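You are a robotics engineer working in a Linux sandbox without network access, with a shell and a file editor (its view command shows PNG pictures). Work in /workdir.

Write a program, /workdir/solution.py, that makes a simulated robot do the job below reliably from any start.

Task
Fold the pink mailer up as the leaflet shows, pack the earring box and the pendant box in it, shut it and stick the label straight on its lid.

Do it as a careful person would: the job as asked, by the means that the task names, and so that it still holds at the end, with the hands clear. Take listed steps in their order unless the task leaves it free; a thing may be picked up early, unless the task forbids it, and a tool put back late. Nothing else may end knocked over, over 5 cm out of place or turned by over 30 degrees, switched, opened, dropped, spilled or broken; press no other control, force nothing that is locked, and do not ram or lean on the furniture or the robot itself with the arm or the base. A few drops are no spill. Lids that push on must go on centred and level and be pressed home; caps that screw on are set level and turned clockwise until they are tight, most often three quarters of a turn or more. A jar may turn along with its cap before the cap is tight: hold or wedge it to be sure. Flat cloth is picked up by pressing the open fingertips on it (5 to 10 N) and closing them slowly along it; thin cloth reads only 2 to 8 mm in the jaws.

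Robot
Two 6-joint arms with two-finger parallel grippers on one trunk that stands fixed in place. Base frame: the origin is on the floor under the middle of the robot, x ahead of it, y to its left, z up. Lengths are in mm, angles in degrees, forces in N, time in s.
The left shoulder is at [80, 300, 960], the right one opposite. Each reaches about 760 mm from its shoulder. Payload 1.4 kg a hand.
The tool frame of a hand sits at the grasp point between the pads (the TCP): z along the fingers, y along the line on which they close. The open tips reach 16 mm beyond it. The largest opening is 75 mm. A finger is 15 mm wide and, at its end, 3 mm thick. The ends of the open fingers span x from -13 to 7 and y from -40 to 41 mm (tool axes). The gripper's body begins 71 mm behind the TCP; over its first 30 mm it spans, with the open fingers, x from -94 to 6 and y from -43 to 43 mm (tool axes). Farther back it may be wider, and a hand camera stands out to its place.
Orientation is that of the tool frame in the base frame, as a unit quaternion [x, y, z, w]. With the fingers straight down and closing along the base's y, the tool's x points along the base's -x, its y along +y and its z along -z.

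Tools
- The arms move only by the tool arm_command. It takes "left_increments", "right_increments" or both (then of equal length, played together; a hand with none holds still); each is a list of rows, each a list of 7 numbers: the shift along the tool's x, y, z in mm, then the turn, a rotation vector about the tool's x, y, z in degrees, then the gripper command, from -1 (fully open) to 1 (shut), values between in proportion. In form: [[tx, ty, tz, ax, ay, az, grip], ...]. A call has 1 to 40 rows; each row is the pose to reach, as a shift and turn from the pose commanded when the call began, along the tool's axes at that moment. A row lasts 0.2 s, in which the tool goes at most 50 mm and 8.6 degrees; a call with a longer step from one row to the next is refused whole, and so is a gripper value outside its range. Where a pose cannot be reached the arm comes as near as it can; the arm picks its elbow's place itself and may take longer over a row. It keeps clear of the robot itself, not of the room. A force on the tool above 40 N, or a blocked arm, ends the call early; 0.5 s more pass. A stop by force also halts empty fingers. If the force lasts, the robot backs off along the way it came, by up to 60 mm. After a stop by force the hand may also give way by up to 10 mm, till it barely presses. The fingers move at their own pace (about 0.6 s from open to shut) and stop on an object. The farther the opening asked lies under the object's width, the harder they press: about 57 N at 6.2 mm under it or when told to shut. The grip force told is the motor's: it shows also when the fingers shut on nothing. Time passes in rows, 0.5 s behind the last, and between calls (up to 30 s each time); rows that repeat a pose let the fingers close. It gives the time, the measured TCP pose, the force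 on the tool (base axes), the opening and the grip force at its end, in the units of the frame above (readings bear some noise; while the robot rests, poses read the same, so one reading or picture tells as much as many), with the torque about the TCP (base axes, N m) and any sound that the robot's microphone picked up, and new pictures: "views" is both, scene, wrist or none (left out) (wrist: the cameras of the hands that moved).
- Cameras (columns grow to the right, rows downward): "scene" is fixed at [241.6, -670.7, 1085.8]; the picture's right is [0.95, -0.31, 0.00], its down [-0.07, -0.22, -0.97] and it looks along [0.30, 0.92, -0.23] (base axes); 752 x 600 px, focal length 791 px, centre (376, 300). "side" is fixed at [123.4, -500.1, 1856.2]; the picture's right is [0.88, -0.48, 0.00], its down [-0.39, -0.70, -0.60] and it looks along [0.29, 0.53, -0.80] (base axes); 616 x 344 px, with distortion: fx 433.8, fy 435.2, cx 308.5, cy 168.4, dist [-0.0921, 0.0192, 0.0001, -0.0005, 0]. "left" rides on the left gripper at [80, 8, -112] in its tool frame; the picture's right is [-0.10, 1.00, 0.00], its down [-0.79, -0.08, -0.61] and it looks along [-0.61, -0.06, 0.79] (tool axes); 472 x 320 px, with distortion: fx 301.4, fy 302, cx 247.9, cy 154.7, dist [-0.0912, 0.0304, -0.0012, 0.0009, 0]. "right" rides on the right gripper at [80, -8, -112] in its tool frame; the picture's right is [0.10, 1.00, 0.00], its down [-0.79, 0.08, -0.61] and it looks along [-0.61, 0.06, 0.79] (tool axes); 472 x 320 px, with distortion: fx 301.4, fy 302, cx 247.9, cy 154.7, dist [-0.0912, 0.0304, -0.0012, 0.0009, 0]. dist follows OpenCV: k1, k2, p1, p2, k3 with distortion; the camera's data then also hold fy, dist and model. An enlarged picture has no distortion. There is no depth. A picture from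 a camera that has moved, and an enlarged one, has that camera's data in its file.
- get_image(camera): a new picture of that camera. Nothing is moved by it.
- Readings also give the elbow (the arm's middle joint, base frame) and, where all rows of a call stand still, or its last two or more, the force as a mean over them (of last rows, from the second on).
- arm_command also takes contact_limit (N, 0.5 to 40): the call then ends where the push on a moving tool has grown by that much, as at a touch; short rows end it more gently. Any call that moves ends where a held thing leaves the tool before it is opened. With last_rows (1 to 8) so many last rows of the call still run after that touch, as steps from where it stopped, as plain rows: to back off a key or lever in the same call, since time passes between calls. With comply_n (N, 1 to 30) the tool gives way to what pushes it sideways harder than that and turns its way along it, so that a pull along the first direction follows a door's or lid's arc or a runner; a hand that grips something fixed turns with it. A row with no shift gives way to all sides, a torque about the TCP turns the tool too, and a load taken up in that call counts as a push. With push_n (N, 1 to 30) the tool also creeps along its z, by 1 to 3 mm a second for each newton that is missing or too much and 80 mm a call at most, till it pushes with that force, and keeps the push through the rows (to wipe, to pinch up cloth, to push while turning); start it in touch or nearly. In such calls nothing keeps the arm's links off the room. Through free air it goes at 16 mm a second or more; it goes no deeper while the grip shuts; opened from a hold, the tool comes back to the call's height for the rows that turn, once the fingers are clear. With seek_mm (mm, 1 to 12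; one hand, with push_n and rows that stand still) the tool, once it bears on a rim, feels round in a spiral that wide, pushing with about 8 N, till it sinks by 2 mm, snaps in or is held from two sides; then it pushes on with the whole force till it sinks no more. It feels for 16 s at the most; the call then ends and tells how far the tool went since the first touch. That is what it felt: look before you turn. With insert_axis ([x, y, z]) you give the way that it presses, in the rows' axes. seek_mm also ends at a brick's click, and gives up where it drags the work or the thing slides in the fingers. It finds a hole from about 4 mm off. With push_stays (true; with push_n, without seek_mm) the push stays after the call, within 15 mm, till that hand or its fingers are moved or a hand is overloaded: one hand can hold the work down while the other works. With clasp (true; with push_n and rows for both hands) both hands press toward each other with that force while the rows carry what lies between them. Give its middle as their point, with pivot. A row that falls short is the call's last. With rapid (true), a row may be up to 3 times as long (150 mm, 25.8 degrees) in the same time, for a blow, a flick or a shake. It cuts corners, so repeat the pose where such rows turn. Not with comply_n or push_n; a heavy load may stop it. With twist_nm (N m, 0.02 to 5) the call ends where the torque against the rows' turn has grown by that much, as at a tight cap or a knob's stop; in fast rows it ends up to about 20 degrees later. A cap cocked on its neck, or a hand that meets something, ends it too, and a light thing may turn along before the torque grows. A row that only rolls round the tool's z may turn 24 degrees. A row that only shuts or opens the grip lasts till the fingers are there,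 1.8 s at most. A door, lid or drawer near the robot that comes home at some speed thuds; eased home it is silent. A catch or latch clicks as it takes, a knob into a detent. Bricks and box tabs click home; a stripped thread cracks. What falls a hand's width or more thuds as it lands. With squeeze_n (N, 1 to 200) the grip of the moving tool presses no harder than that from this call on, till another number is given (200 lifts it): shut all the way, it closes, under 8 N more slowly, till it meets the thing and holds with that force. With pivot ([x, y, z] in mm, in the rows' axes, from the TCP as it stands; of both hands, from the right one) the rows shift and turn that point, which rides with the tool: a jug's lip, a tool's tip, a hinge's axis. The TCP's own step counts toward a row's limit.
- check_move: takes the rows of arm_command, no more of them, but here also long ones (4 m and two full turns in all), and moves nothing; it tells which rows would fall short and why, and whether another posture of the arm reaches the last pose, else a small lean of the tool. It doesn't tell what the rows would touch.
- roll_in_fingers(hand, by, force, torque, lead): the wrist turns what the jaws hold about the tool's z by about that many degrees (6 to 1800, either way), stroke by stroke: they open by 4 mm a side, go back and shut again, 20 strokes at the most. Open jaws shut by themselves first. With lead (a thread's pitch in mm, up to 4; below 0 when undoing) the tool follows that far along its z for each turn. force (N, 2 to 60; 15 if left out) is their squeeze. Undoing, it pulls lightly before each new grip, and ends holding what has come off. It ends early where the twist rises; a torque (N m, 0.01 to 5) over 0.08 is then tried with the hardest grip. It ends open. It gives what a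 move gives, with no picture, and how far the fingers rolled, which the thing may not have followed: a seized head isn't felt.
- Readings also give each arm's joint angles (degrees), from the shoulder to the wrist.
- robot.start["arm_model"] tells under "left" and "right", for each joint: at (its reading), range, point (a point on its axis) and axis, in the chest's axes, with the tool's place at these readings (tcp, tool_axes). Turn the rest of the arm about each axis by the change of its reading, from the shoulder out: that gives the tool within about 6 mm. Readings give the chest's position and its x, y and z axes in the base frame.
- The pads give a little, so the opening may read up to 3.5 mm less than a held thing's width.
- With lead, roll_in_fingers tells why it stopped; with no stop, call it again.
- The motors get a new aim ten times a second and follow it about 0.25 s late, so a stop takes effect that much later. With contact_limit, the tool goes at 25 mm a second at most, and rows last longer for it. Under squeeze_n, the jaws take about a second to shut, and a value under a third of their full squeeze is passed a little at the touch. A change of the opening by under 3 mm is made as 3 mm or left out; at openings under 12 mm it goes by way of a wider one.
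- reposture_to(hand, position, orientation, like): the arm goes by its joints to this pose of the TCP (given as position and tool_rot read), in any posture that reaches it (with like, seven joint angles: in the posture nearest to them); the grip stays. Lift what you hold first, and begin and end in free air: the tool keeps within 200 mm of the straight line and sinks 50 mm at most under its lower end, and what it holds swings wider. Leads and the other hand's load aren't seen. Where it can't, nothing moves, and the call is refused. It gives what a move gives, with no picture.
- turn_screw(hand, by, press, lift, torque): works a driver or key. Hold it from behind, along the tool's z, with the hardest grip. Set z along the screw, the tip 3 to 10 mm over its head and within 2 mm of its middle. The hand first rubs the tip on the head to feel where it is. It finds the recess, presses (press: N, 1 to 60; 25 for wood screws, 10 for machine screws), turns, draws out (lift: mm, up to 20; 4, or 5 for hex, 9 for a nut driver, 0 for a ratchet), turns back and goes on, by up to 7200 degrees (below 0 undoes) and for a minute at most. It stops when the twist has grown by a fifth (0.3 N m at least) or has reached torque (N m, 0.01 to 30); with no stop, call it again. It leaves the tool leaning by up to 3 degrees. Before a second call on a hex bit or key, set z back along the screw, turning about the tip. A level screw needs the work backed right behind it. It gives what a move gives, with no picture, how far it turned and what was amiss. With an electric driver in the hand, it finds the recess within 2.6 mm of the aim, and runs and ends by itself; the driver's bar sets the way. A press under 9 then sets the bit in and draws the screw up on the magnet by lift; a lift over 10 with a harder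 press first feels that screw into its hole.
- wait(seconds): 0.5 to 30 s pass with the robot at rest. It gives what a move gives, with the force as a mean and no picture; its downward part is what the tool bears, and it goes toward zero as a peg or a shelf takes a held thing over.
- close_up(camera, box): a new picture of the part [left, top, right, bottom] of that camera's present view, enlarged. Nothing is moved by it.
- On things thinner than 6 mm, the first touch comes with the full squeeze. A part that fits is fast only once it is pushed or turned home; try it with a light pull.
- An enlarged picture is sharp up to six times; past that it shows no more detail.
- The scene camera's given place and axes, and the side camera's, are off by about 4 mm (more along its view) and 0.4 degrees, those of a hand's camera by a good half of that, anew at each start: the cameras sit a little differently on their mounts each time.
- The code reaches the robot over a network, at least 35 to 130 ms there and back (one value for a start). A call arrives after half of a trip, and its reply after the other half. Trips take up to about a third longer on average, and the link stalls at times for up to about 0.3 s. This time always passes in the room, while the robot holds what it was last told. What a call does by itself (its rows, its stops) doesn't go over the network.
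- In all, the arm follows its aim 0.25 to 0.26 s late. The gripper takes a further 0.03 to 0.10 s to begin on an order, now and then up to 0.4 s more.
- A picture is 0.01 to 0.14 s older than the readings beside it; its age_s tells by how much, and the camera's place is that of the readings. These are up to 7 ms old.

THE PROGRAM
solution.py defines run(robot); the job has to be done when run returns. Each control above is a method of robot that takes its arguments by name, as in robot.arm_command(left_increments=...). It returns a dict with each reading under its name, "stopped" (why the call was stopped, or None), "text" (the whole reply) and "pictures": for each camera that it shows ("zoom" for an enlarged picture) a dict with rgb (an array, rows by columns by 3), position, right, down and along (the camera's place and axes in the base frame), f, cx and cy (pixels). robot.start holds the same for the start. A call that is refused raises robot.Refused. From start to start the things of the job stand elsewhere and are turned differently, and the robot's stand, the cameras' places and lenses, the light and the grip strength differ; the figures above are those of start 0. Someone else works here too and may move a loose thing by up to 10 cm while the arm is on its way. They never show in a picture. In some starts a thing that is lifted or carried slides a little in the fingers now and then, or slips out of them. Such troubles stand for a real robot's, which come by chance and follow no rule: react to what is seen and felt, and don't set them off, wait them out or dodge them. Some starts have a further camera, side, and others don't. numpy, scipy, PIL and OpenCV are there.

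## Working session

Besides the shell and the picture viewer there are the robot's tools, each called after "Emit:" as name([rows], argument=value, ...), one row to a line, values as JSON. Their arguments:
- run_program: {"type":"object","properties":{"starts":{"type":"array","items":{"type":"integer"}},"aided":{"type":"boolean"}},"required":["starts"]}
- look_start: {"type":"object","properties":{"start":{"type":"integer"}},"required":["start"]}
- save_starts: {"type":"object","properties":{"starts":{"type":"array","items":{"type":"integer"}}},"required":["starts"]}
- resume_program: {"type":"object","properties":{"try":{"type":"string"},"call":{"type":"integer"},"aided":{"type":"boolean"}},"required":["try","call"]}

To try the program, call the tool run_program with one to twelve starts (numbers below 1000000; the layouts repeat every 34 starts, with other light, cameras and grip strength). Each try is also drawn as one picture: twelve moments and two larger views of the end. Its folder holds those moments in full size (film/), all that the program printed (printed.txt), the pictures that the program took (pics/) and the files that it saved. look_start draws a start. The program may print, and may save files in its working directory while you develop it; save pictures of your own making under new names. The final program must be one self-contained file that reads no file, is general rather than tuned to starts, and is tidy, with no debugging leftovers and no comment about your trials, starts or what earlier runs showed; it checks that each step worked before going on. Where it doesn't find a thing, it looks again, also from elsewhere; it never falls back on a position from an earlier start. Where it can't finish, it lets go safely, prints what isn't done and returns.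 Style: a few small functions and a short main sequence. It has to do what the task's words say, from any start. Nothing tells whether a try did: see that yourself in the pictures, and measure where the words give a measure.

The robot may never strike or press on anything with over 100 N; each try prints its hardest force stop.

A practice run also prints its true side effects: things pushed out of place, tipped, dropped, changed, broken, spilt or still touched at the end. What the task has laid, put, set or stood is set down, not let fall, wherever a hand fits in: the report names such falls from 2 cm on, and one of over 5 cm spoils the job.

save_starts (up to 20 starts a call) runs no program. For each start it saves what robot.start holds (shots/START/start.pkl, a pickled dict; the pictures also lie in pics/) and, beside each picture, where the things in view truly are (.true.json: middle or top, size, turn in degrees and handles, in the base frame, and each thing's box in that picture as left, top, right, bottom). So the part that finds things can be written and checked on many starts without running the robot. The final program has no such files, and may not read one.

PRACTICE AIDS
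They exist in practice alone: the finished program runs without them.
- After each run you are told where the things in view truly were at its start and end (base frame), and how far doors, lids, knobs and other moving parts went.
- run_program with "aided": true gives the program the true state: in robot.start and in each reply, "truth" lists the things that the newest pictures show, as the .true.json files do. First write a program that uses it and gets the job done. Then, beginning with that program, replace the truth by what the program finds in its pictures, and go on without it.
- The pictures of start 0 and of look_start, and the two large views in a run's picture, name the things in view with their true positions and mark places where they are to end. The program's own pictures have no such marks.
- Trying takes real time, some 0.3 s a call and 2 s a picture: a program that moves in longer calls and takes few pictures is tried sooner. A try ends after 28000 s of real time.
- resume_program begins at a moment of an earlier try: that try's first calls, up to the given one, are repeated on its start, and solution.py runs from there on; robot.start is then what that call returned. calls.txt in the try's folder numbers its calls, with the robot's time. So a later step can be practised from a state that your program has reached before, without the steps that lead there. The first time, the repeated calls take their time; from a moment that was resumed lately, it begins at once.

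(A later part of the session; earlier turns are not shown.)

```bash
cd /workdir && cat src/e_job.py src/d_plan.py
```

```text
WIDE_VIEWS = [((380, 270, 250), (75, 0, 0)), ((330, 400, 260), (80, 8, 0)), ((130, 400, 260), (100, 10, 0)), ((150, 270, 200), (100, -8, 0))]
NEAR_VIEWS = [((100, -100, 110), (130, 5, 70)), ((140, -140, 130), (120, 45, 85)), ((60, -260, 180), (145, 35, 80)),
              ((130, -120, 160), (75, -5, -25)), ((150, -50, 120), (170, 5, 20)), ((300, -170, 120), (190, 45, 70)),
              ((290, -10, 110), (170, 30, -15)), ((190, -50, 110), (110, 45, -70)), ((150, 40, 110), (140, 45, -75)),
              ((130, 30, 170), (135, 15, -85)), ((150, -130, 110), (100, 20, 0))]
ROOM_FRAME = lying(0, 0, -90)
SIDES = [(1,), (-1,)]
UNMOVED = np.eye(4)[None]
TRIES = 6


@dataclass(eq=False)
class Step:
    """An action on the mailer, the variants of its arguments, what has to be fetched for it and how else than by its creases it is checked."""
    name: str
    action: callable
    variants: list
    fetch: callable = None
    check: callable = None
    in_place: bool = False
    needs: callable = any
    begun: bool = False


class Job:
    def __init__(self, robot):
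        self.body = Body(robot)
        self.cameras = [Camera(arm.name, arm) for arm in self.body.arms] + [Camera('scene')]
        self.mailer = Thing('pink mailer', 'pink')
        self.boxes = [Thing('pendant box', 'purple', (48, 75, 18)), Thing('earring box', 'black', (50, 50, 18))]
        self.label = Thing('label', 'white', (60, 80, 0), 62)
        self.folds = {}
        self.room = self.stand = self.grasp = None

    def pictures(self, cameras):
        return [View(camera, self.body.robot.get_image(camera=camera.name)['pictures'][camera.name]) for camera in cameras]

    def tour(self, frame=ROOM_FRAME, stops=WIDE_VIEWS):
        views = []
        for point, angles in stops:
            self.body.together(frame, point, pointing(*angles))
            views += self.pictures(self.cameras[:2] if views else self.cameras)
        return views

    def survey(self):
        """Finds the things and the free table, and measures the arms' errors against the flat blank."""
        views = self.tour()
        for camera in self.cameras:
            learn_camera(camera, views)
        self.mailer.spot(views)
        views += self.tour(lying(*np.clip(apply(self.mailer.frame, 50 * Y)[:2], (410, -50), (480, 50)), -90), NEAR_VIEWS)
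        self.mailer.frame, explained = calibrate(views, self.mailer.frame)
        for arm in self.body.arms:
            arm.start_afresh(0)
        if explained < 0.75:
            raise Mishap('the views of the mailer do not agree')
        for thing in self.boxes + [self.label]:
            thing.spot(views)
            if not thing.fit([view for view in views if view.camera is self.cameras[thing is self.label]]):
                raise Mishap(f'the {thing.name} is not clear to see')
        self.room, self.stand = Room(views, self.mailer, self.boxes, self.label), self.label.frame

    def look(self):
        """Parks the hands and finds the mailer anew, with the creases that were last worked on."""
        for arm in self.body.arms:
            self.body.park(arm, self.mailer.frame)
        if not (self.mailer.follow(self.pictures(self.cameras), self.folds) or self.mailer.follow(self.tour(), self.folds)):
            raise Mishap('the mailer is not clear to see')
        self.folds = {}
        compare(self)

    def view_from(self, arm, waypoint):
        self.body.hop(arm, waypoint)
        return self.pictures([camera for camera in self.cameras if camera.arm is arm])

    def view_of(self, thing, arm, aside=-70):
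        """A hand's picture of a thing from above, with the fingers beside it."""
        x, y = thing.frame[:2, 3] - arm.points[0, :2]
        reach = np.clip(np.hypot(x, y) - 45, 230, 480)
        height = 80 + thing.height + 0.7 * max(0, np.hypot(x, y) - 515)
        frame = lying(*arm.points[0, :2], np.degrees(np.arctan2(y, x)))
        return self.view_from(arm, way(frame, (reach, aside * arm.side, height), pointing(0, (reach - 230) / 11)))

    def look_at(self, thing, arm):
        """Finds a thing anew with a hand's camera. If it is gone, it is first sought from all round."""
        for attempt, aside in enumerate((-70, -70, 70)):
            if attempt:
                thing.spot(self.tour())
            if thing.follow(self.view_of(thing, arm, aside)):
                return
        raise Mishap(f'the {thing.name} is not clear to see')

    def easiest(self, action, variants):
        """The least strain of an action at a fixed place, and the first variant of its arguments that has about that."""
        strains = np.array([self.room.strain(Rehearsal(self.body, action, *variant), UNMOVED)[0] for variant in variants])
        return strains.min(), variants[np.argmax(strains < strains.min() + 0.14)]

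    def has(self, folds):
        return all(self.mailer.angles.get(crease, 0) >= angle for crease, angle in folds.items() if angle > 0)

    def open_variants(self, step):
        """The variants of a step that are still to do, each with its rehearsal."""
        rehearsals = [(variant, Rehearsal(self.body, step.action, ORIGIN, *variant)) for variant in step.variants]
        done = [not step.check and self.has(rehearsal.result) for _, rehearsal in rehearsals]
        return [] if step.needs(done) else [pair for pair, is_done in zip(rehearsals, done) if not is_done]

    def strain(self, steps, places):
        moves = motions(places)
        return self.room.crowding(self.mailer, moves) + sum(
            np.min([self.room.strain(rehearsal, moves) for _, rehearsal in self.open_variants(step)] or [0], 0) for step in steps)

    def make_room(self, steps):
        """Slides the mailer, if the first steps are awkward where it lies, to where as many as possible are easy."""
        due = steps[:1] + list(takewhile(lambda step: step.in_place, steps[1:]))
        for _ in range(5):
            here = self.strain(due, [place_of(self.mailer.frame)])[0]
            if here < 0.2:
                return
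            routes = Routes(self.body, self.room, self.mailer)
            strains = self.strain(due, routes.places[routes.goals]) if len(routes.goals) else np.array([here])
            note(f'room here {here:.2f} best {strains.min():.2f} of {len(strains)}')
            if strains.min() > here - 0.15:
                return
            goals = routes.goals[strains < strains.min() + 0.05]
            for step in steps[len(due):]:
                easy = self.strain([step], routes.places[goals]) < 0.1
                if not easy.any():
                    break
                goals = goals[easy]
            self.slide(*routes.first_leg(goals[routes.costs[goals].argmin()]))

    def slide(self, handle, places):
        (arm, other), moves = self.body.pair(handle[0]), motions(places)
        note(f'slide {arm.name} {places[0].round()} {places[-1].round()}')
        self.body.hop(other, way(own(ROOM_FRAME, other), (430, 300, 200), pointing(90, 15)))
        pinch(self.body, arm, handle[1].carried(moves[0]))
        for part in np.array_split(moves, len(moves) // 4 + 1):
            self.body.go(arm, *(handle[1].backed(1.5).carried(move, opening=0, speed=10) for move in part))
            self.mailer.frame = part[-1] @ ORIGIN
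            self.body.feel(arm, *CARD_WIDTHS)
        let_go(self.body, arm)
        self.body.park(arm, self.mailer.frame)
        self.look()

    def do(self, steps):
        """Does the first of the steps, unless it is done already, and checks it. A fold that breaks off counts as half done at most."""
        step = steps[0]
        if self.is_done(step):
            return
        if handles(self.mailer) and not step.in_place:
            self.make_room(steps)
        variants = [(self.mailer.frame, *variant) for variant, _ in self.open_variants(step)]
        strain, arguments = self.easiest(step.action, variants)
        note(f'{step.name} {strain:.2f} {[a for a in arguments if np.ndim(a) == 0]}')
        if strain > 1.5:
            raise Mishap('there is no room for it')
        if step.fetch:
            step.fetch(arguments[-1])
        folds = Rehearsal(self.body, step.action, *arguments).result or {}
        step.begun, step.variants = True, step.variants[1:] + step.variants[:1]
        self.folds = {crease: angle / 2 for crease, angle in folds.items()}
        step.action(self.body, *arguments)
        self.folds = folds
        if not step.in_place:
            self.look()
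        if not self.is_done(step):
            raise Mishap('the pictures do not show it done')

    def is_done(self, step):
        return step.begun and step.check() if step.check else not self.open_variants(step)

    def best_grasp(self, box, axes=((PACKING, 0),)):
        self.room.furnish([other for other in self.boxes if other is not box])
        turns = range(0, 360, 90 if box.size[0] == box.size[1] else 180)
        return self.easiest(pick_box, [(box.frame @ pose(R=turn(Z, yaw + skew)), R) for R, skew in axes for yaw in turns])

    def pick(self, *grasp):
        self.grasp = grasp
        pick_box(self.body, *grasp)

    def put_aside(self, box):
        """Sets a box down where it is clear of the blank and can be taken for packing, unless it lies so already."""
        def unfitness(places):
            moves = motions(places)
            clear = np.min([off_blank(blank, moves[:, :3, 3]) for blank in blanks], 0) - max(box.size) / 2
            return self.room.strain(Rehearsal(self.body, pick_box, ORIGIN, PACKING), moves) + self.room.crowding(box, moves) + shortfall(clear, 90)
        middle, work = pose(50 * Y), lying(max(400, self.room.edge + 130), 20, -90)
        blanks = [between(self.mailer.frame @ middle, work @ middle, t) @ inverse(middle) for t in np.linspace(0, 1, 5)]
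        here = unfitness([place_of(self.best_grasp(box)[1][0])])[0]
        if here < 0.3:
            return
        self.look_at(box, self.body.left)
        strain, (source, held) = self.best_grasp(box, [(ahead(pitch, lean), skew) for lean, skew, pitch in sorted(
            product((0, 10, -10), (0, 14, -14, 26, -26), (20, 35, 48)), key=lambda v: abs(v[0]) + abs(v[1]) ** 2 / 24 + v[2] / 9)])
        places = np.array(list(product(range(int(self.room.edge) + 55, 640, 20), range(140, 520, 20), range(-150, -20, 20))))
        costs = unfitness(places) + self.room.strain(Rehearsal(self.body, pick_box, ORIGIN, held), motions(places))
        costs += np.linalg.norm(places[:, :2] - source[:2, 3], axis=1) / 2000 + abs(places[:, 2] - place_of(source)[2]) / 3000
        note(f'aside {box.name} here {here:.2f} grasp {strain:.2f} best {costs.min():.2f} {places[costs.argmin()]}')
        if costs.min() < here:
            self.pick(source, held)
            box.frame = lying(*places[costs.argmin()])
            set_box_down(self.body, box.frame, held)

    def fetch_box(self, box, _):
        self.look_at(box, self.body.left)
        if self.best_grasp(box)[0] > 0.8:
            self.put_aside(box)
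            self.look_at(box, self.body.left)
        self.pick(*self.best_grasp(box)[1])

    def is_packed(self, box):
        views = self.view_from(self.body.left, way(self.mailer.frame, (0, -35, 100), ahead(25)))
        inside = outside(self.mailer.faces[:1], GRID) < -5
        packed = share(views, box.colour, box.size[2])[inside].sum() * CELL ** 2 > 0.25 * box.size[0] * box.size[1]
        note(f'inside {share(views, box.colour, box.size[2])[inside].sum() * CELL ** 2 / box.size[0] / box.size[1]:.2f} black {share(views, "black", 18)[inside].sum() / 100:.2f}')
        self.body.park(self.body.left, self.mailer.frame)
        if packed:
            self.boxes.remove(box)
        self.room.furnish(self.boxes)
        return packed

    def is_shut(self):
        return self.mailer.seen['back'] + self.mailer.seen['lid'] > 170 and self.mailer.seen['tuck'] > 60

    def is_labelled(self):
        place = self.mailer.frame @ LABEL_PLACE
        label = replace(self.label, frame=place, height=LABEL_PLACE[2, 3])
        found = label.fit(self.view_of(label, self.body.right))
        self.body.park(self.body.right, self.mailer.frame)
        note(f'label seen {found} {place_of(inverse(place) @ label.frame).round(1)}')
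        compare(self)
        return found and np.less(apart(place, label.frame), (25, 10)).all()

    def peeling(self, grip):
        self.label.frame = self.label.frame @ pose(R=turn(Z, 180 * (self.label.frame[0, 1] < 0)))
        return self.easiest(peel_label, [(self.label.frame, grip, pitch) for pitch in (60, 66, 52, 45, 36)])

    def fetch_label(self, grip):
        self.look_at(self.label, self.body.right)
        if apart(self.stand, self.label.frame)[0] > 130:
            raise Mishap('the label is neither in its place nor on its stand')
        peel_label(self.body, *self.peeling(grip)[1])
        if self.label.fit(self.pictures(self.cameras[1:2])):
            raise Mishap('the label is still on its stand')

    def label_grips(self):
        grips = [pointing(90 + heading, 90, roll) for heading in (0, -15, 15, -30, 30) for roll in (-90, 90)]
        strains = np.array([self.peeling(grip)[0] for grip in grips])
        return [(grip,) for grip, strain in zip(grips, strains) if strain < strains.min() + 0.15]

    def back_off(self):
        """Puts a box that is in hand back where it was, lets go of any card and draws the fingers out."""
        if self.grasp and self.body.left.at.opening == 0 and BOX_WIDTHS[0] <= self.body.left.width <= BOX_WIDTHS[1]:
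            self.body.hop(self.body.left, on_box(self.grasp[0], 85, self.grasp[1], 0), 100)
            set_box_down(self.body, *self.grasp)
        for arm in self.body.arms:
            let_go(self.body, arm, 30 * (arm.at.point[2] < TABLE + 130), 30, np.clip(arm.width + 12, 30, 75))

    def insist(self, name, action, *arguments):
        for attempt in range(TRIES):
            try:
                if attempt and action != self.survey:
                    self.back_off()
                    self.look()
                return action(*arguments)
            except Mishap as mishap:
                print(f'{name}: {mishap}')
        raise Mishap(name)


def first_step():
    return Step('crease a back ear', crease_back_ear, [
        (side, pitch, across, facing, heading, *hold) for hold, pitch, heading, facing, across, side
        in product(((36, 42), (104, 49)), (22, 32, 42), (25, -20, 70, -65, 110, -110, -140), (1, -1), (1, -1), (1, -1))])


def plan_steps(job):
    flat_side = -1 if job.has({('back ear', 1): 90}) else 1
    return [Step('stand the front wall up', crease_front_wall, [(flat_side, pitch) for pitch in (15, 27)]),
            *[Step('fold a front ear in', fold_front_ear, [side]) for side in SIDES],
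            Step('crease the other back ear', crease_other_back_ear, [(flat_side,)]),
            Step('stand the back wall up and roll a side wall', raise_back_wall, SIDES[::-1]),
            Step('roll the other side wall', roll_other_wall, list(product((1, -1), (40, 28, 16))), needs=all),
            *[Step(f'pack the {box.name}', put_box_in, [side], partial(job.fetch_box, box), partial(job.is_packed, box))
              for box, side in zip(job.boxes, SIDES)],
            *[Step('fold a lid wing', fold_wing, [side]) for side in SIDES],
            Step('fold the tuck flap', bend_tuck, SIDES[::-1]),
            Step('shut the lid', shut_lid, SIDES, check=job.is_shut),
            Step('stick the label on', stick_label, job.label_grips(), job.fetch_label, job.is_labelled, in_place=True)]


def clear_table(job):
    for box in sorted(job.boxes, key=lambda box: job.best_grasp(box)[0]):
        job.insist(f'put the {box.name} aside', job.put_aside, box)
    job.room.furnish(job.boxes)
    job.look()
    job.insist('crease a back ear', job.do, [first_step()])


def run(robot):
    job = Job(robot)
    try:
        job.insist('find the mailer, the boxes and the label', job.survey)
        clear_table(job)
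        steps = plan_steps(job)
        for k, step in enumerate(steps):
            job.insist(step.name, job.do, steps[k:])
        print('The mailer is folded, packed, shut and labelled.')
    except (Mishap, robot.Refused) as mishap:
        print(f'Not done: {mishap}, nor the steps after that.')
        with suppress(Mishap, robot.Refused):
            job.back_off()


ORIGIN = lying(0, 0, 0)
FINGER_BALLS = [(x, side * y, z, r, side) for side in (1, -1) for x, y, z, r in ((1, 0, 11, 5), (-4, 3, -22, 10), (-30, 3, -25, 10))]
HAND_BALLS = np.array(FINGER_BALLS + [(x, y, -72, 27, 0) for x in (-20, -72) for y in (20, -20)]
                      + [(88, 0, -122, 16, 0), (45, 0, -124, 10, 0), (-44, 0, -125, 32, 0), (*WRIST, 33, 0)])
RADII = np.r_[HAND_BALLS[:, 3], 32, 32, 32, 38, 33]


class Rehearsal(Body):
    """Stands in for the body, and notes where an action takes each hand and which waypoints fall together."""

    def __init__(self, body, action, *arguments):
        self.left, self.right = self.arms = [copy(arm) for arm in body.arms]
        self.ways, self.busy, self.meetings = {arm: [] for arm in self.arms}, set(), []
        self.result = action(self, *arguments)

    def go(self, arm, *ways, **options):
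        self.busy.add(arm)
        for arm.at in ways:
            self.ways[arm].append(arm.at)
            if len(self.busy) == 2:
                self.meetings.append([len(noted) - 1 for noted in self.ways.values()])

    def hop(self, arm, end, height=110):
        self.go(arm, *[arm.at.above(height)] * (arm in self.busy), end.above(height), end)

    def park(self, arm, mailer):
        self.go(arm, arm.at.above(110))
        self.busy.discard(arm)

    def heard_click(self):
        return True

    def wait(self, *arguments):
        pass

    feel = expect = wait
    note = wait


def shortfall(room, wanted):
    return (1 - room / wanted).clip(0) ** 2


def motions(places):
    """The motions that take a thing from the origin to places (x, y, yaw)."""
    return np.array([lying(*place, -TABLE) for place in places])


def opened(mask, shape):
    return cv2.morphologyEx(np.uint8(mask), cv2.MORPH_OPEN, np.ones(shape)) > 0


def look_up(grid, points):
    cells = np.rint((points - GRID[0, 0])[..., :grid.ndim] / CELL).astype(int)
    return grid[tuple(np.moveaxis(cells.clip(0, np.subtract(grid.shape, 1)), -1, 0))]


class Room:
    """The table's front edge and how high the things on the table stand."""

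    def __init__(self, views, mailer, boxes, label):
        rough, x = share(views, 'plain') < 0.45, GRID[:, :1, 0]
        self.edge = x[(rough[:, 40:-40].mean(1, keepdims=True) > 0.7) & (x < mailer.frame[0, 3])].max(initial=0) - CELL
        rough &= (off_blank(mailer.frame, GRID) > 12) & (x > self.edge + 15)
        for thing, margin in [(box, 18) for box in boxes] + [(label, 35)]:
            rough &= outside(thing.faces[:1] + np.multiply.outer([[0], [margin]], X), GRID) > margin
        behind_boards = np.maximum.accumulate(opened(ndimage.maximum_filter1d(rough & (x > self.edge + 100), 5, 0, origin=2), (1, 25)), 0).cumsum(0)
        self.heights = np.max([18 * rough, 90 * opened(rough, (10, 10)), (2.2 * CELL * behind_boards).clip(0, 220),
                               66 * (outside(label.faces, GRID) < 10), 125 * (GRID[..., 0] < 168)], 0)
        self.furnish(boxes)

    def furnish(self, boxes):
        """Reckons the distance to the nearest obstacle, along the table and through the air."""
        heights = np.max([self.heights] + [22 * (outside(box.faces[:1], GRID) < 4) for box in boxes], 0)
        self.ground = CELL * signed_distance((heights > 0) & (GRID[..., 0] > self.edge) | (GRID[..., 0] < self.edge - 50)) + 4
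        heights, self.air = np.maximum(heights, 2.5 * (GRID[..., 0] < self.edge)), np.inf
        for height in np.unique(heights)[1:]:
            beside, over = np.float32(CELL * signed_distance(heights >= height))[..., None], np.float32(np.arange(0, 280, CELL) - height)
            self.air = np.minimum(self.air, np.hypot(beside.clip(0), over.clip(0)) + np.maximum(beside, over).clip(max=0) + 4)

    def crowding(self, thing, moves):
        """How much a thing would crowd its neighbours or the table's edge after each motion; from 1 on it touches."""
        shape = thing.shape()
        points = rim_points(shape, 12) * (1, 1, 0)
        points = points[np.unique(points // 12, axis=0, return_index=True)[1]]
        points = points[outside(shape[:1] if thing.size else shape, points * 1.03) > 0]
        rim, floor = ((moves[:, :3, :3] @ p.T + moves[:, :3, 3:]).swapaxes(1, 2) for p in (points, shape[0]))
        return shortfall(look_up(self.ground, rim).min(1), 12) + shortfall(floor[..., 0].min(1) - self.edge + 35, 50)

    def strain(self, rehearsal, moves):
        """How near an action comes, after each motion, to joint limits, obstacles and the other arm; from 1 on it fails."""
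        strain, bulks, fingers = np.zeros(len(moves)), [], len(FINGER_BALLS)
        for arm, ways in rehearsal.ways.items():
            if ways:
                joints, margin = arm.solve(moves[:, None] @ np.array([w.tool for w in ways]))
                hands = np.array([apply(w.tool, HAND_BALLS[:, :3] + np.outer(HAND_BALLS[:, 4], Y) * w.opening / 2) for w in ways])
                balls = np.concatenate([hands @ moves[:, None, :3, :3].swapaxes(2, 3) + moves[:, None, None, :3, 3], arm.forearm(joints)], 2)
                strain += shortfall(margin.min(1) - 1, 5) + shortfall((look_up(self.air, balls) - RADII).min((1, 2)), 14)
                WHY.append((arm.name[0], margin.min(1), (look_up(self.air, balls) - RADII).min((1, 2))))
                bulks.append(balls[:, :, fingers:])
        if rehearsal.meetings:
            a, b = (bulk[:, index] for bulk, index in zip(bulks, np.transpose(rehearsal.meetings)))
            squares = (a * a).sum(-1)[..., None] + (b * b).sum(-1)[..., None, :] - 2 * a @ b.swapaxes(2, 3)
            strain += shortfall((np.sqrt(squares.min(1)) - RADII[fingers:] - RADII[fingers:, None]).min((1, 2)), 30)
            WHY.append(('a', (np.sqrt(squares.min(1)) - RADII[fingers:] - RADII[fingers:, None]).min((1, 2))))
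        return strain


def handles(mailer):
    """The ways to grip the mailer at the origin, as side of the hand and waypoint: by a locked wall or else by a back ear."""
    def standing(name):
        return [(side, ORIGIN @ np.diag([side, 1, 1, 1])) for side in (1, -1) if mailer.angles.get((name, side), 0) > 60]
    return ([(side, grip) for side, frame in standing('wall') for grip in (on_side_wall(frame, 45), on_side_wall(frame, 30), on_front_wall(frame))]
            or [(side, on_back_ear(frame, 0, (22 + facing * (pitch - 20) / 3, 10), pointing(90 * facing, pitch), 46))
                for (_, frame), side, facing, pitch in product(standing('back ear'), (1, -1), (1, -1), (20, 42))])


def take(body, side, grip):
    pinch(body, body.pair(side)[0], grip)


class Routes:
    """The places to which the mailer can be slid over the table, with changes of grip."""

    def __init__(self, body, room, mailer):
        here, self.handles = place_of(mailer.frame), handles(mailer)
        askew = round(((90 - here[2]) % 360 - 180) / 5)
        cells = np.array(list(product(range(-16, 17), range(-24, 25), range(min(0, askew - 8), max(0, askew + 8) + 1))))
        places = here + cells * (15, 15, 5)
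        near = (abs(places[:, :2] - (435, 30)) < np.maximum((150, 200), abs(here[:2] - (435, 30)) + 20)).all(1)
        crowding = room.crowding(mailer, motions(places[near]))
        free = crowding < max(0.8, room.crowding(mailer, motions([here]))[0] + 0.3)
        cells, places, crowding = cells[near][free], places[near][free], crowding[free]
        moves = motions(places)
        strains = np.array([room.strain(Rehearsal(body, take, *handle), moves) for handle in self.handles])
        self.handle, node = np.nonzero(strains < 0.8)
        cells, self.places, toll = cells[node], places[node], 1 + 20 * (strains + crowding)[self.handle, node]
        a, b = cKDTree(np.c_[cells, 1.25 * np.eye(len(strains))[self.handle]]).query_pairs(1.8, output_type='ndarray').T
        lengths = np.linalg.norm(cells[a] - cells[b], axis=1) + 12 * (self.handle[a] != self.handle[b])
        graph = sparse.csr_matrix((lengths * (toll[a] + toll[b]) / 2, (a, b)), (len(node),) * 2)
        self.costs, self.previous, _ = dijkstra(graph, False, np.flatnonzero(~cells.any(1)), return_predecessors=True, min_only=True)
        self.costs += 2 * abs(cells[:, 2] - askew) + abs(self.places[:, 1]) / 12
        order = np.argsort(self.costs)
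        goals = order[np.unique(node[order], return_index=True)[1]]
        self.goals = thinned(goals[np.isfinite(self.costs[goals]) & (abs(cells[goals, 2] - askew) <= 8)], 1000)

    def first_leg(self, goal):
        """The grip with which the route to a goal begins, and the places that it goes through in that grip."""
        route = [goal]
        while self.previous[route[0]] >= 0:
            route.insert(0, self.previous[route[0]])
        handle = self.handle[route[0]]
        return self.handles[handle], self.places[list(takewhile(lambda node: self.handle[node] == handle, route))]
```

```bash
cd /workdir && cat final.py build.py src/dev2.py
```

```text
import re
HEAD='"""Folds the pink mailer, packs the earring box and the pendant box in it, shuts it and sticks the label on its lid."""\n'
TITLES=dict(b_see='Seeing',c_fold='Handling',d_plan='Planning',e_job='The job')
s=HEAD
for f in('a_arm','b_see','c_fold','d_plan','e_job'):
    t=''.join(l for l in open(f'src/{f}.py') if not re.match(r'\s*((body\.)?note\(|compare\(|WHY\.|unreachable\(|note = wait)',l)).strip('\n')+'\n'
    s+=(f'\n\n# ---- {TITLES[f]} ----\n\n' if f in TITLES else '')+t
assert not re.search(r'\b(note\(|WHY|truth|TRUTH|compare)',s)
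compile(s,'s','exec');open('solution.py','w').write(s);print(len(s.split('\n')),'lines')
import sys,pickle,glob,zlib,base64
def source(at=None,stop=99,extra=''):
    st='';call=0
    if at:
        d,call=at.split(':');call=int(call);d=glob.glob(f'runs/{d}*')[0] if '_' not in d else 'runs/'+d
        C=pickle.load(open(d+'/check.pkl','rb'));s=C[max(k for k in C if k<=call)];s['stale']=call not in C;s['arms']=[l for l in pickle.load(open(d+'/log.pkl','rb')) if l['n']==call][0]['state']
        st=base64.b64encode(zlib.compress(pickle.dumps(s))).decode()
    return ''.join(open(f'src/{f}.py').read() for f in('a_arm','b_see','c_fold','d_plan','e_job','dev2'))+f'STATE={st!r};CALL0={call};STOP={stop}\n'+extra
if __name__=='__main__':
    a=dict(x.split('=',1) for x in sys.argv[1:]);s=source(a.get('at'),int(a.get('stop',99)),a.get('x','')+'\n'+(open(a['f']).read() if 'f' in a else ''));compile(s,'s','exec');open('solution.py','w').write(s)


import pickle,base64,zlib,time,sys
np.set_printoptions(precision=2,suppress=True,linewidth=200)
LOG=[];TRUTH={};WHY=[];JOB=[];CHECK={};GAUGE=[];LAST={};DRY=False;OUT=[]
class Spy:
    def __init__(s,r):
        s.r=r;s.start=r.start;s.Refused=r.Refused;s.n=CALL0;s.note('start',{},r.start)
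    def note(s,name,kw,r):
        for t in r.get('truth',[]): TRUTH[t['name'].replace('pink mailer ','')]=t
        LOG.append(dict(r,call=name,kw=kw,n=s.n,state=[[np.asarray(x).tolist() for x in(a.aim,a.trend,a.goal,a.offsets,a.at.point,a.at.R,a.at.opening,a.at.tip,a.at.push,a.base)] for j in JOB for a in j.body.arms]))
        for k in r:
            if 'out of reach' in k: note(f'SHORT {k[:5]} {r[k]}')
            if not k.startswith(('left_','right_','chest','time_s','text','stopped','pictures','truth','taken','arm_model','stops so','left hand out','right hand out','left joints','right joints')) and 'times;' not in k: note(f'!! {k} {r[k]}')
    def __getattr__(s,name):
        def f(**kw):
            r=getattr(s.r,name)(**kw);s.n+=1;s.note(name,kw,r);return r
        return f
SHORT={'front wall':('F','front'),'back wall':('B','back'),'lid':('Lid','lid'),'tuck flap':('Tk','tuck')}
for w,sd in(('left',-1),('right',1)):
    for a,b,c in(('front ear','FE','front ear'),('back ear','BE','back ear'),('outer wall','O','wall'),('wall top','T','rim'),('inner wall','I','lining'),('lid wing','W','wing')): SHORT[f'{w} {a}']=(w[0]+b,(c,sd))
def true_frame(n='pink mailer'):
    m=TRUTH[n];F=lying(*m['centre'][:2],m['yaw']);return GAUGE[0]@F if GAUGE else F
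def tuck_truth(arm):
    if DRY or 'tuck flap' not in TRUTH or 'lid' not in TRUTH: return np.eye(4)
    return own(true_frame(),arm)@pose((0,51,.75),turn(X,TRUTH.get('back wall',{'now':90})['now']-90))@pose((0,0,58.4),turn(X,TRUTH['lid']['now']))@pose((0,0,99.6),turn(X,TRUTH['tuck flap']['now']))
def brief():
    now={s:f"{TRUTH[n]['now']:.0f}" for n,(s,_) in SHORT.items() if n in TRUTH and abs(TRUTH[n]['now']-float(LAST.get(s,0)))>2.5}
    if 'pink mailer' in TRUTH and GAUGE and (p:=place_of(true_frame())) is not None and abs(p-LAST.get('p',0)).max()>2.5: LAST['p']=p;now['M']='%.0f,%.0f,%.0f'%tuple(p)
    LAST.update(now);return ' '.join(k+v for k,v in now.items())
def note(text,frame=None,arm=None):
    if text=='SNAP': JOB[0].pictures(JOB[0].cameras)
    OUT.append(f"{LOG[-1]['n']} {text} {'' if arm is None else apply(np.linalg.inv(frame),arm.fingertip).round(1)} {brief()}")
    if DRY: sys.stdout.write(OUT[-1]+'\n')
    elif 'FH' in globals(): open('notes.txt','a').write(OUT[-1]+'\n')
print=note
Body.note=lambda s,*a:DRY or note(*a)
def compare(job):
    if DRY: return
    if 'pink mailer' not in TRUTH: return note(f"at {place_of(job.mailer.frame).round()} "+' '.join(f"{s}{job.mailer.seen[c]:.0f}" for s,c in SHORT.values() if c in job.mailer.seen))
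    e=place_of(inverse(true_frame())@job.mailer.frame)
    if 'label' in TRUTH and abs((p:=place_of(inverse(true_frame()@LABEL_PLACE)@true_frame('label')))[:2]).max()<70: note(f"label {p.round(1)} z{TRUTH['label']['centre'][2]}")
    note(f"err {e.round(1)} "+' '.join(f"{s}~{job.mailer.seen.get(c,0):.0f}/{TRUTH[n]['now']:.0f}" for n,(s,c) in SHORT.items() if n in TRUTH and s[1:] not in('T','I') and abs(job.mailer.seen.get(c,0)-TRUTH[n]['now'])>(25 if 'E' in s else 7)))
def unreachable(arm,end,joints,miss):
    if miss<1 and 'unreach' not in OUT[-1]: note(f'unreachable {arm.name} {end.point.round()} {joints.round()} {miss:.0f}')
def state(job):
    return dict(cams=[(c.error,c.grey,c.gripper) for c in job.cameras],things=[(t.frame,dict(t.angles)) for t in[job.mailer,job.label]+job.boxes],names=[b.name for b in job.boxes],room=(job.room.edge,np.uint8(job.room.heights)),gauge=list(GAUGE))
def restore(job,s):
    for a,x in zip(job.body.arms,s['arms']):
        x=[np.array(v) for v in x];a.aim,a.trend,a.goal,a.offsets=x[:4];a.at=Way(x[4],x[5],float(x[6]),x[7],x[8]);a.base=x[9]
    for c,x in zip(job.cameras,s['cams']): c.error,c.grey,c.gripper=x
    job.boxes=[b for b in job.boxes if b.name in s.get('names',b.name)]
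    for t,x in zip([job.mailer,job.label]+job.boxes,s['things']): t.frame,t.angles=x
    job.room=Room.__new__(Room);job.room.edge,job.room.heights=s['room'];job.room.furnish(job.boxes);job.stand=job.label.frame;GAUGE[:]=s['gauge']
def run(robot):
    import faulthandler;global FH;FH=open('fault.txt','w');faulthandler.enable(FH)
    robot=Spy(robot);job=Job(robot);JOB[:]=[job];boxes=list(job.boxes);k=-1;note('go')
    try:
        if STATE:
            s=pickle.loads(zlib.decompress(base64.b64decode(STATE)));restore(job,s);k=s['step'];job.mailer.frame=true_frame() if s['stale'] else job.mailer.frame
        else:
            job.insist('survey',job.survey)
            if 'pink mailer' in TRUTH: GAUGE[:]=[job.mailer.frame@inverse(true_frame())]
        if k<0 and STOP>=0: CHECK[robot.n]=dict(state(job),step=-1);clear_table(job);k=0
        if 'trial' in globals() or STOP<0: return STOP<0 or trial(job)
        left,job.boxes=job.boxes,boxes;steps=plan_steps(job);job.boxes=left
        for k in range(k,min(STOP,len(steps))):
            CHECK[robot.n]=dict(state(job),step=k);WHY.clear();job.insist(steps[k].name,job.do,steps[k:])
        note('DONE')
    except Mishap as m: note(f'GAVE UP {m}')
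    finally:
        if not DRY:
            pickle.dump(LOG,open('log.pkl','wb'));pickle.dump(CHECK,open('check.pkl','wb'));open('notes.txt','w').write('\n'.join(OUT)+'\n');sys.stdout.write(OUT[-1]+'\n')
```

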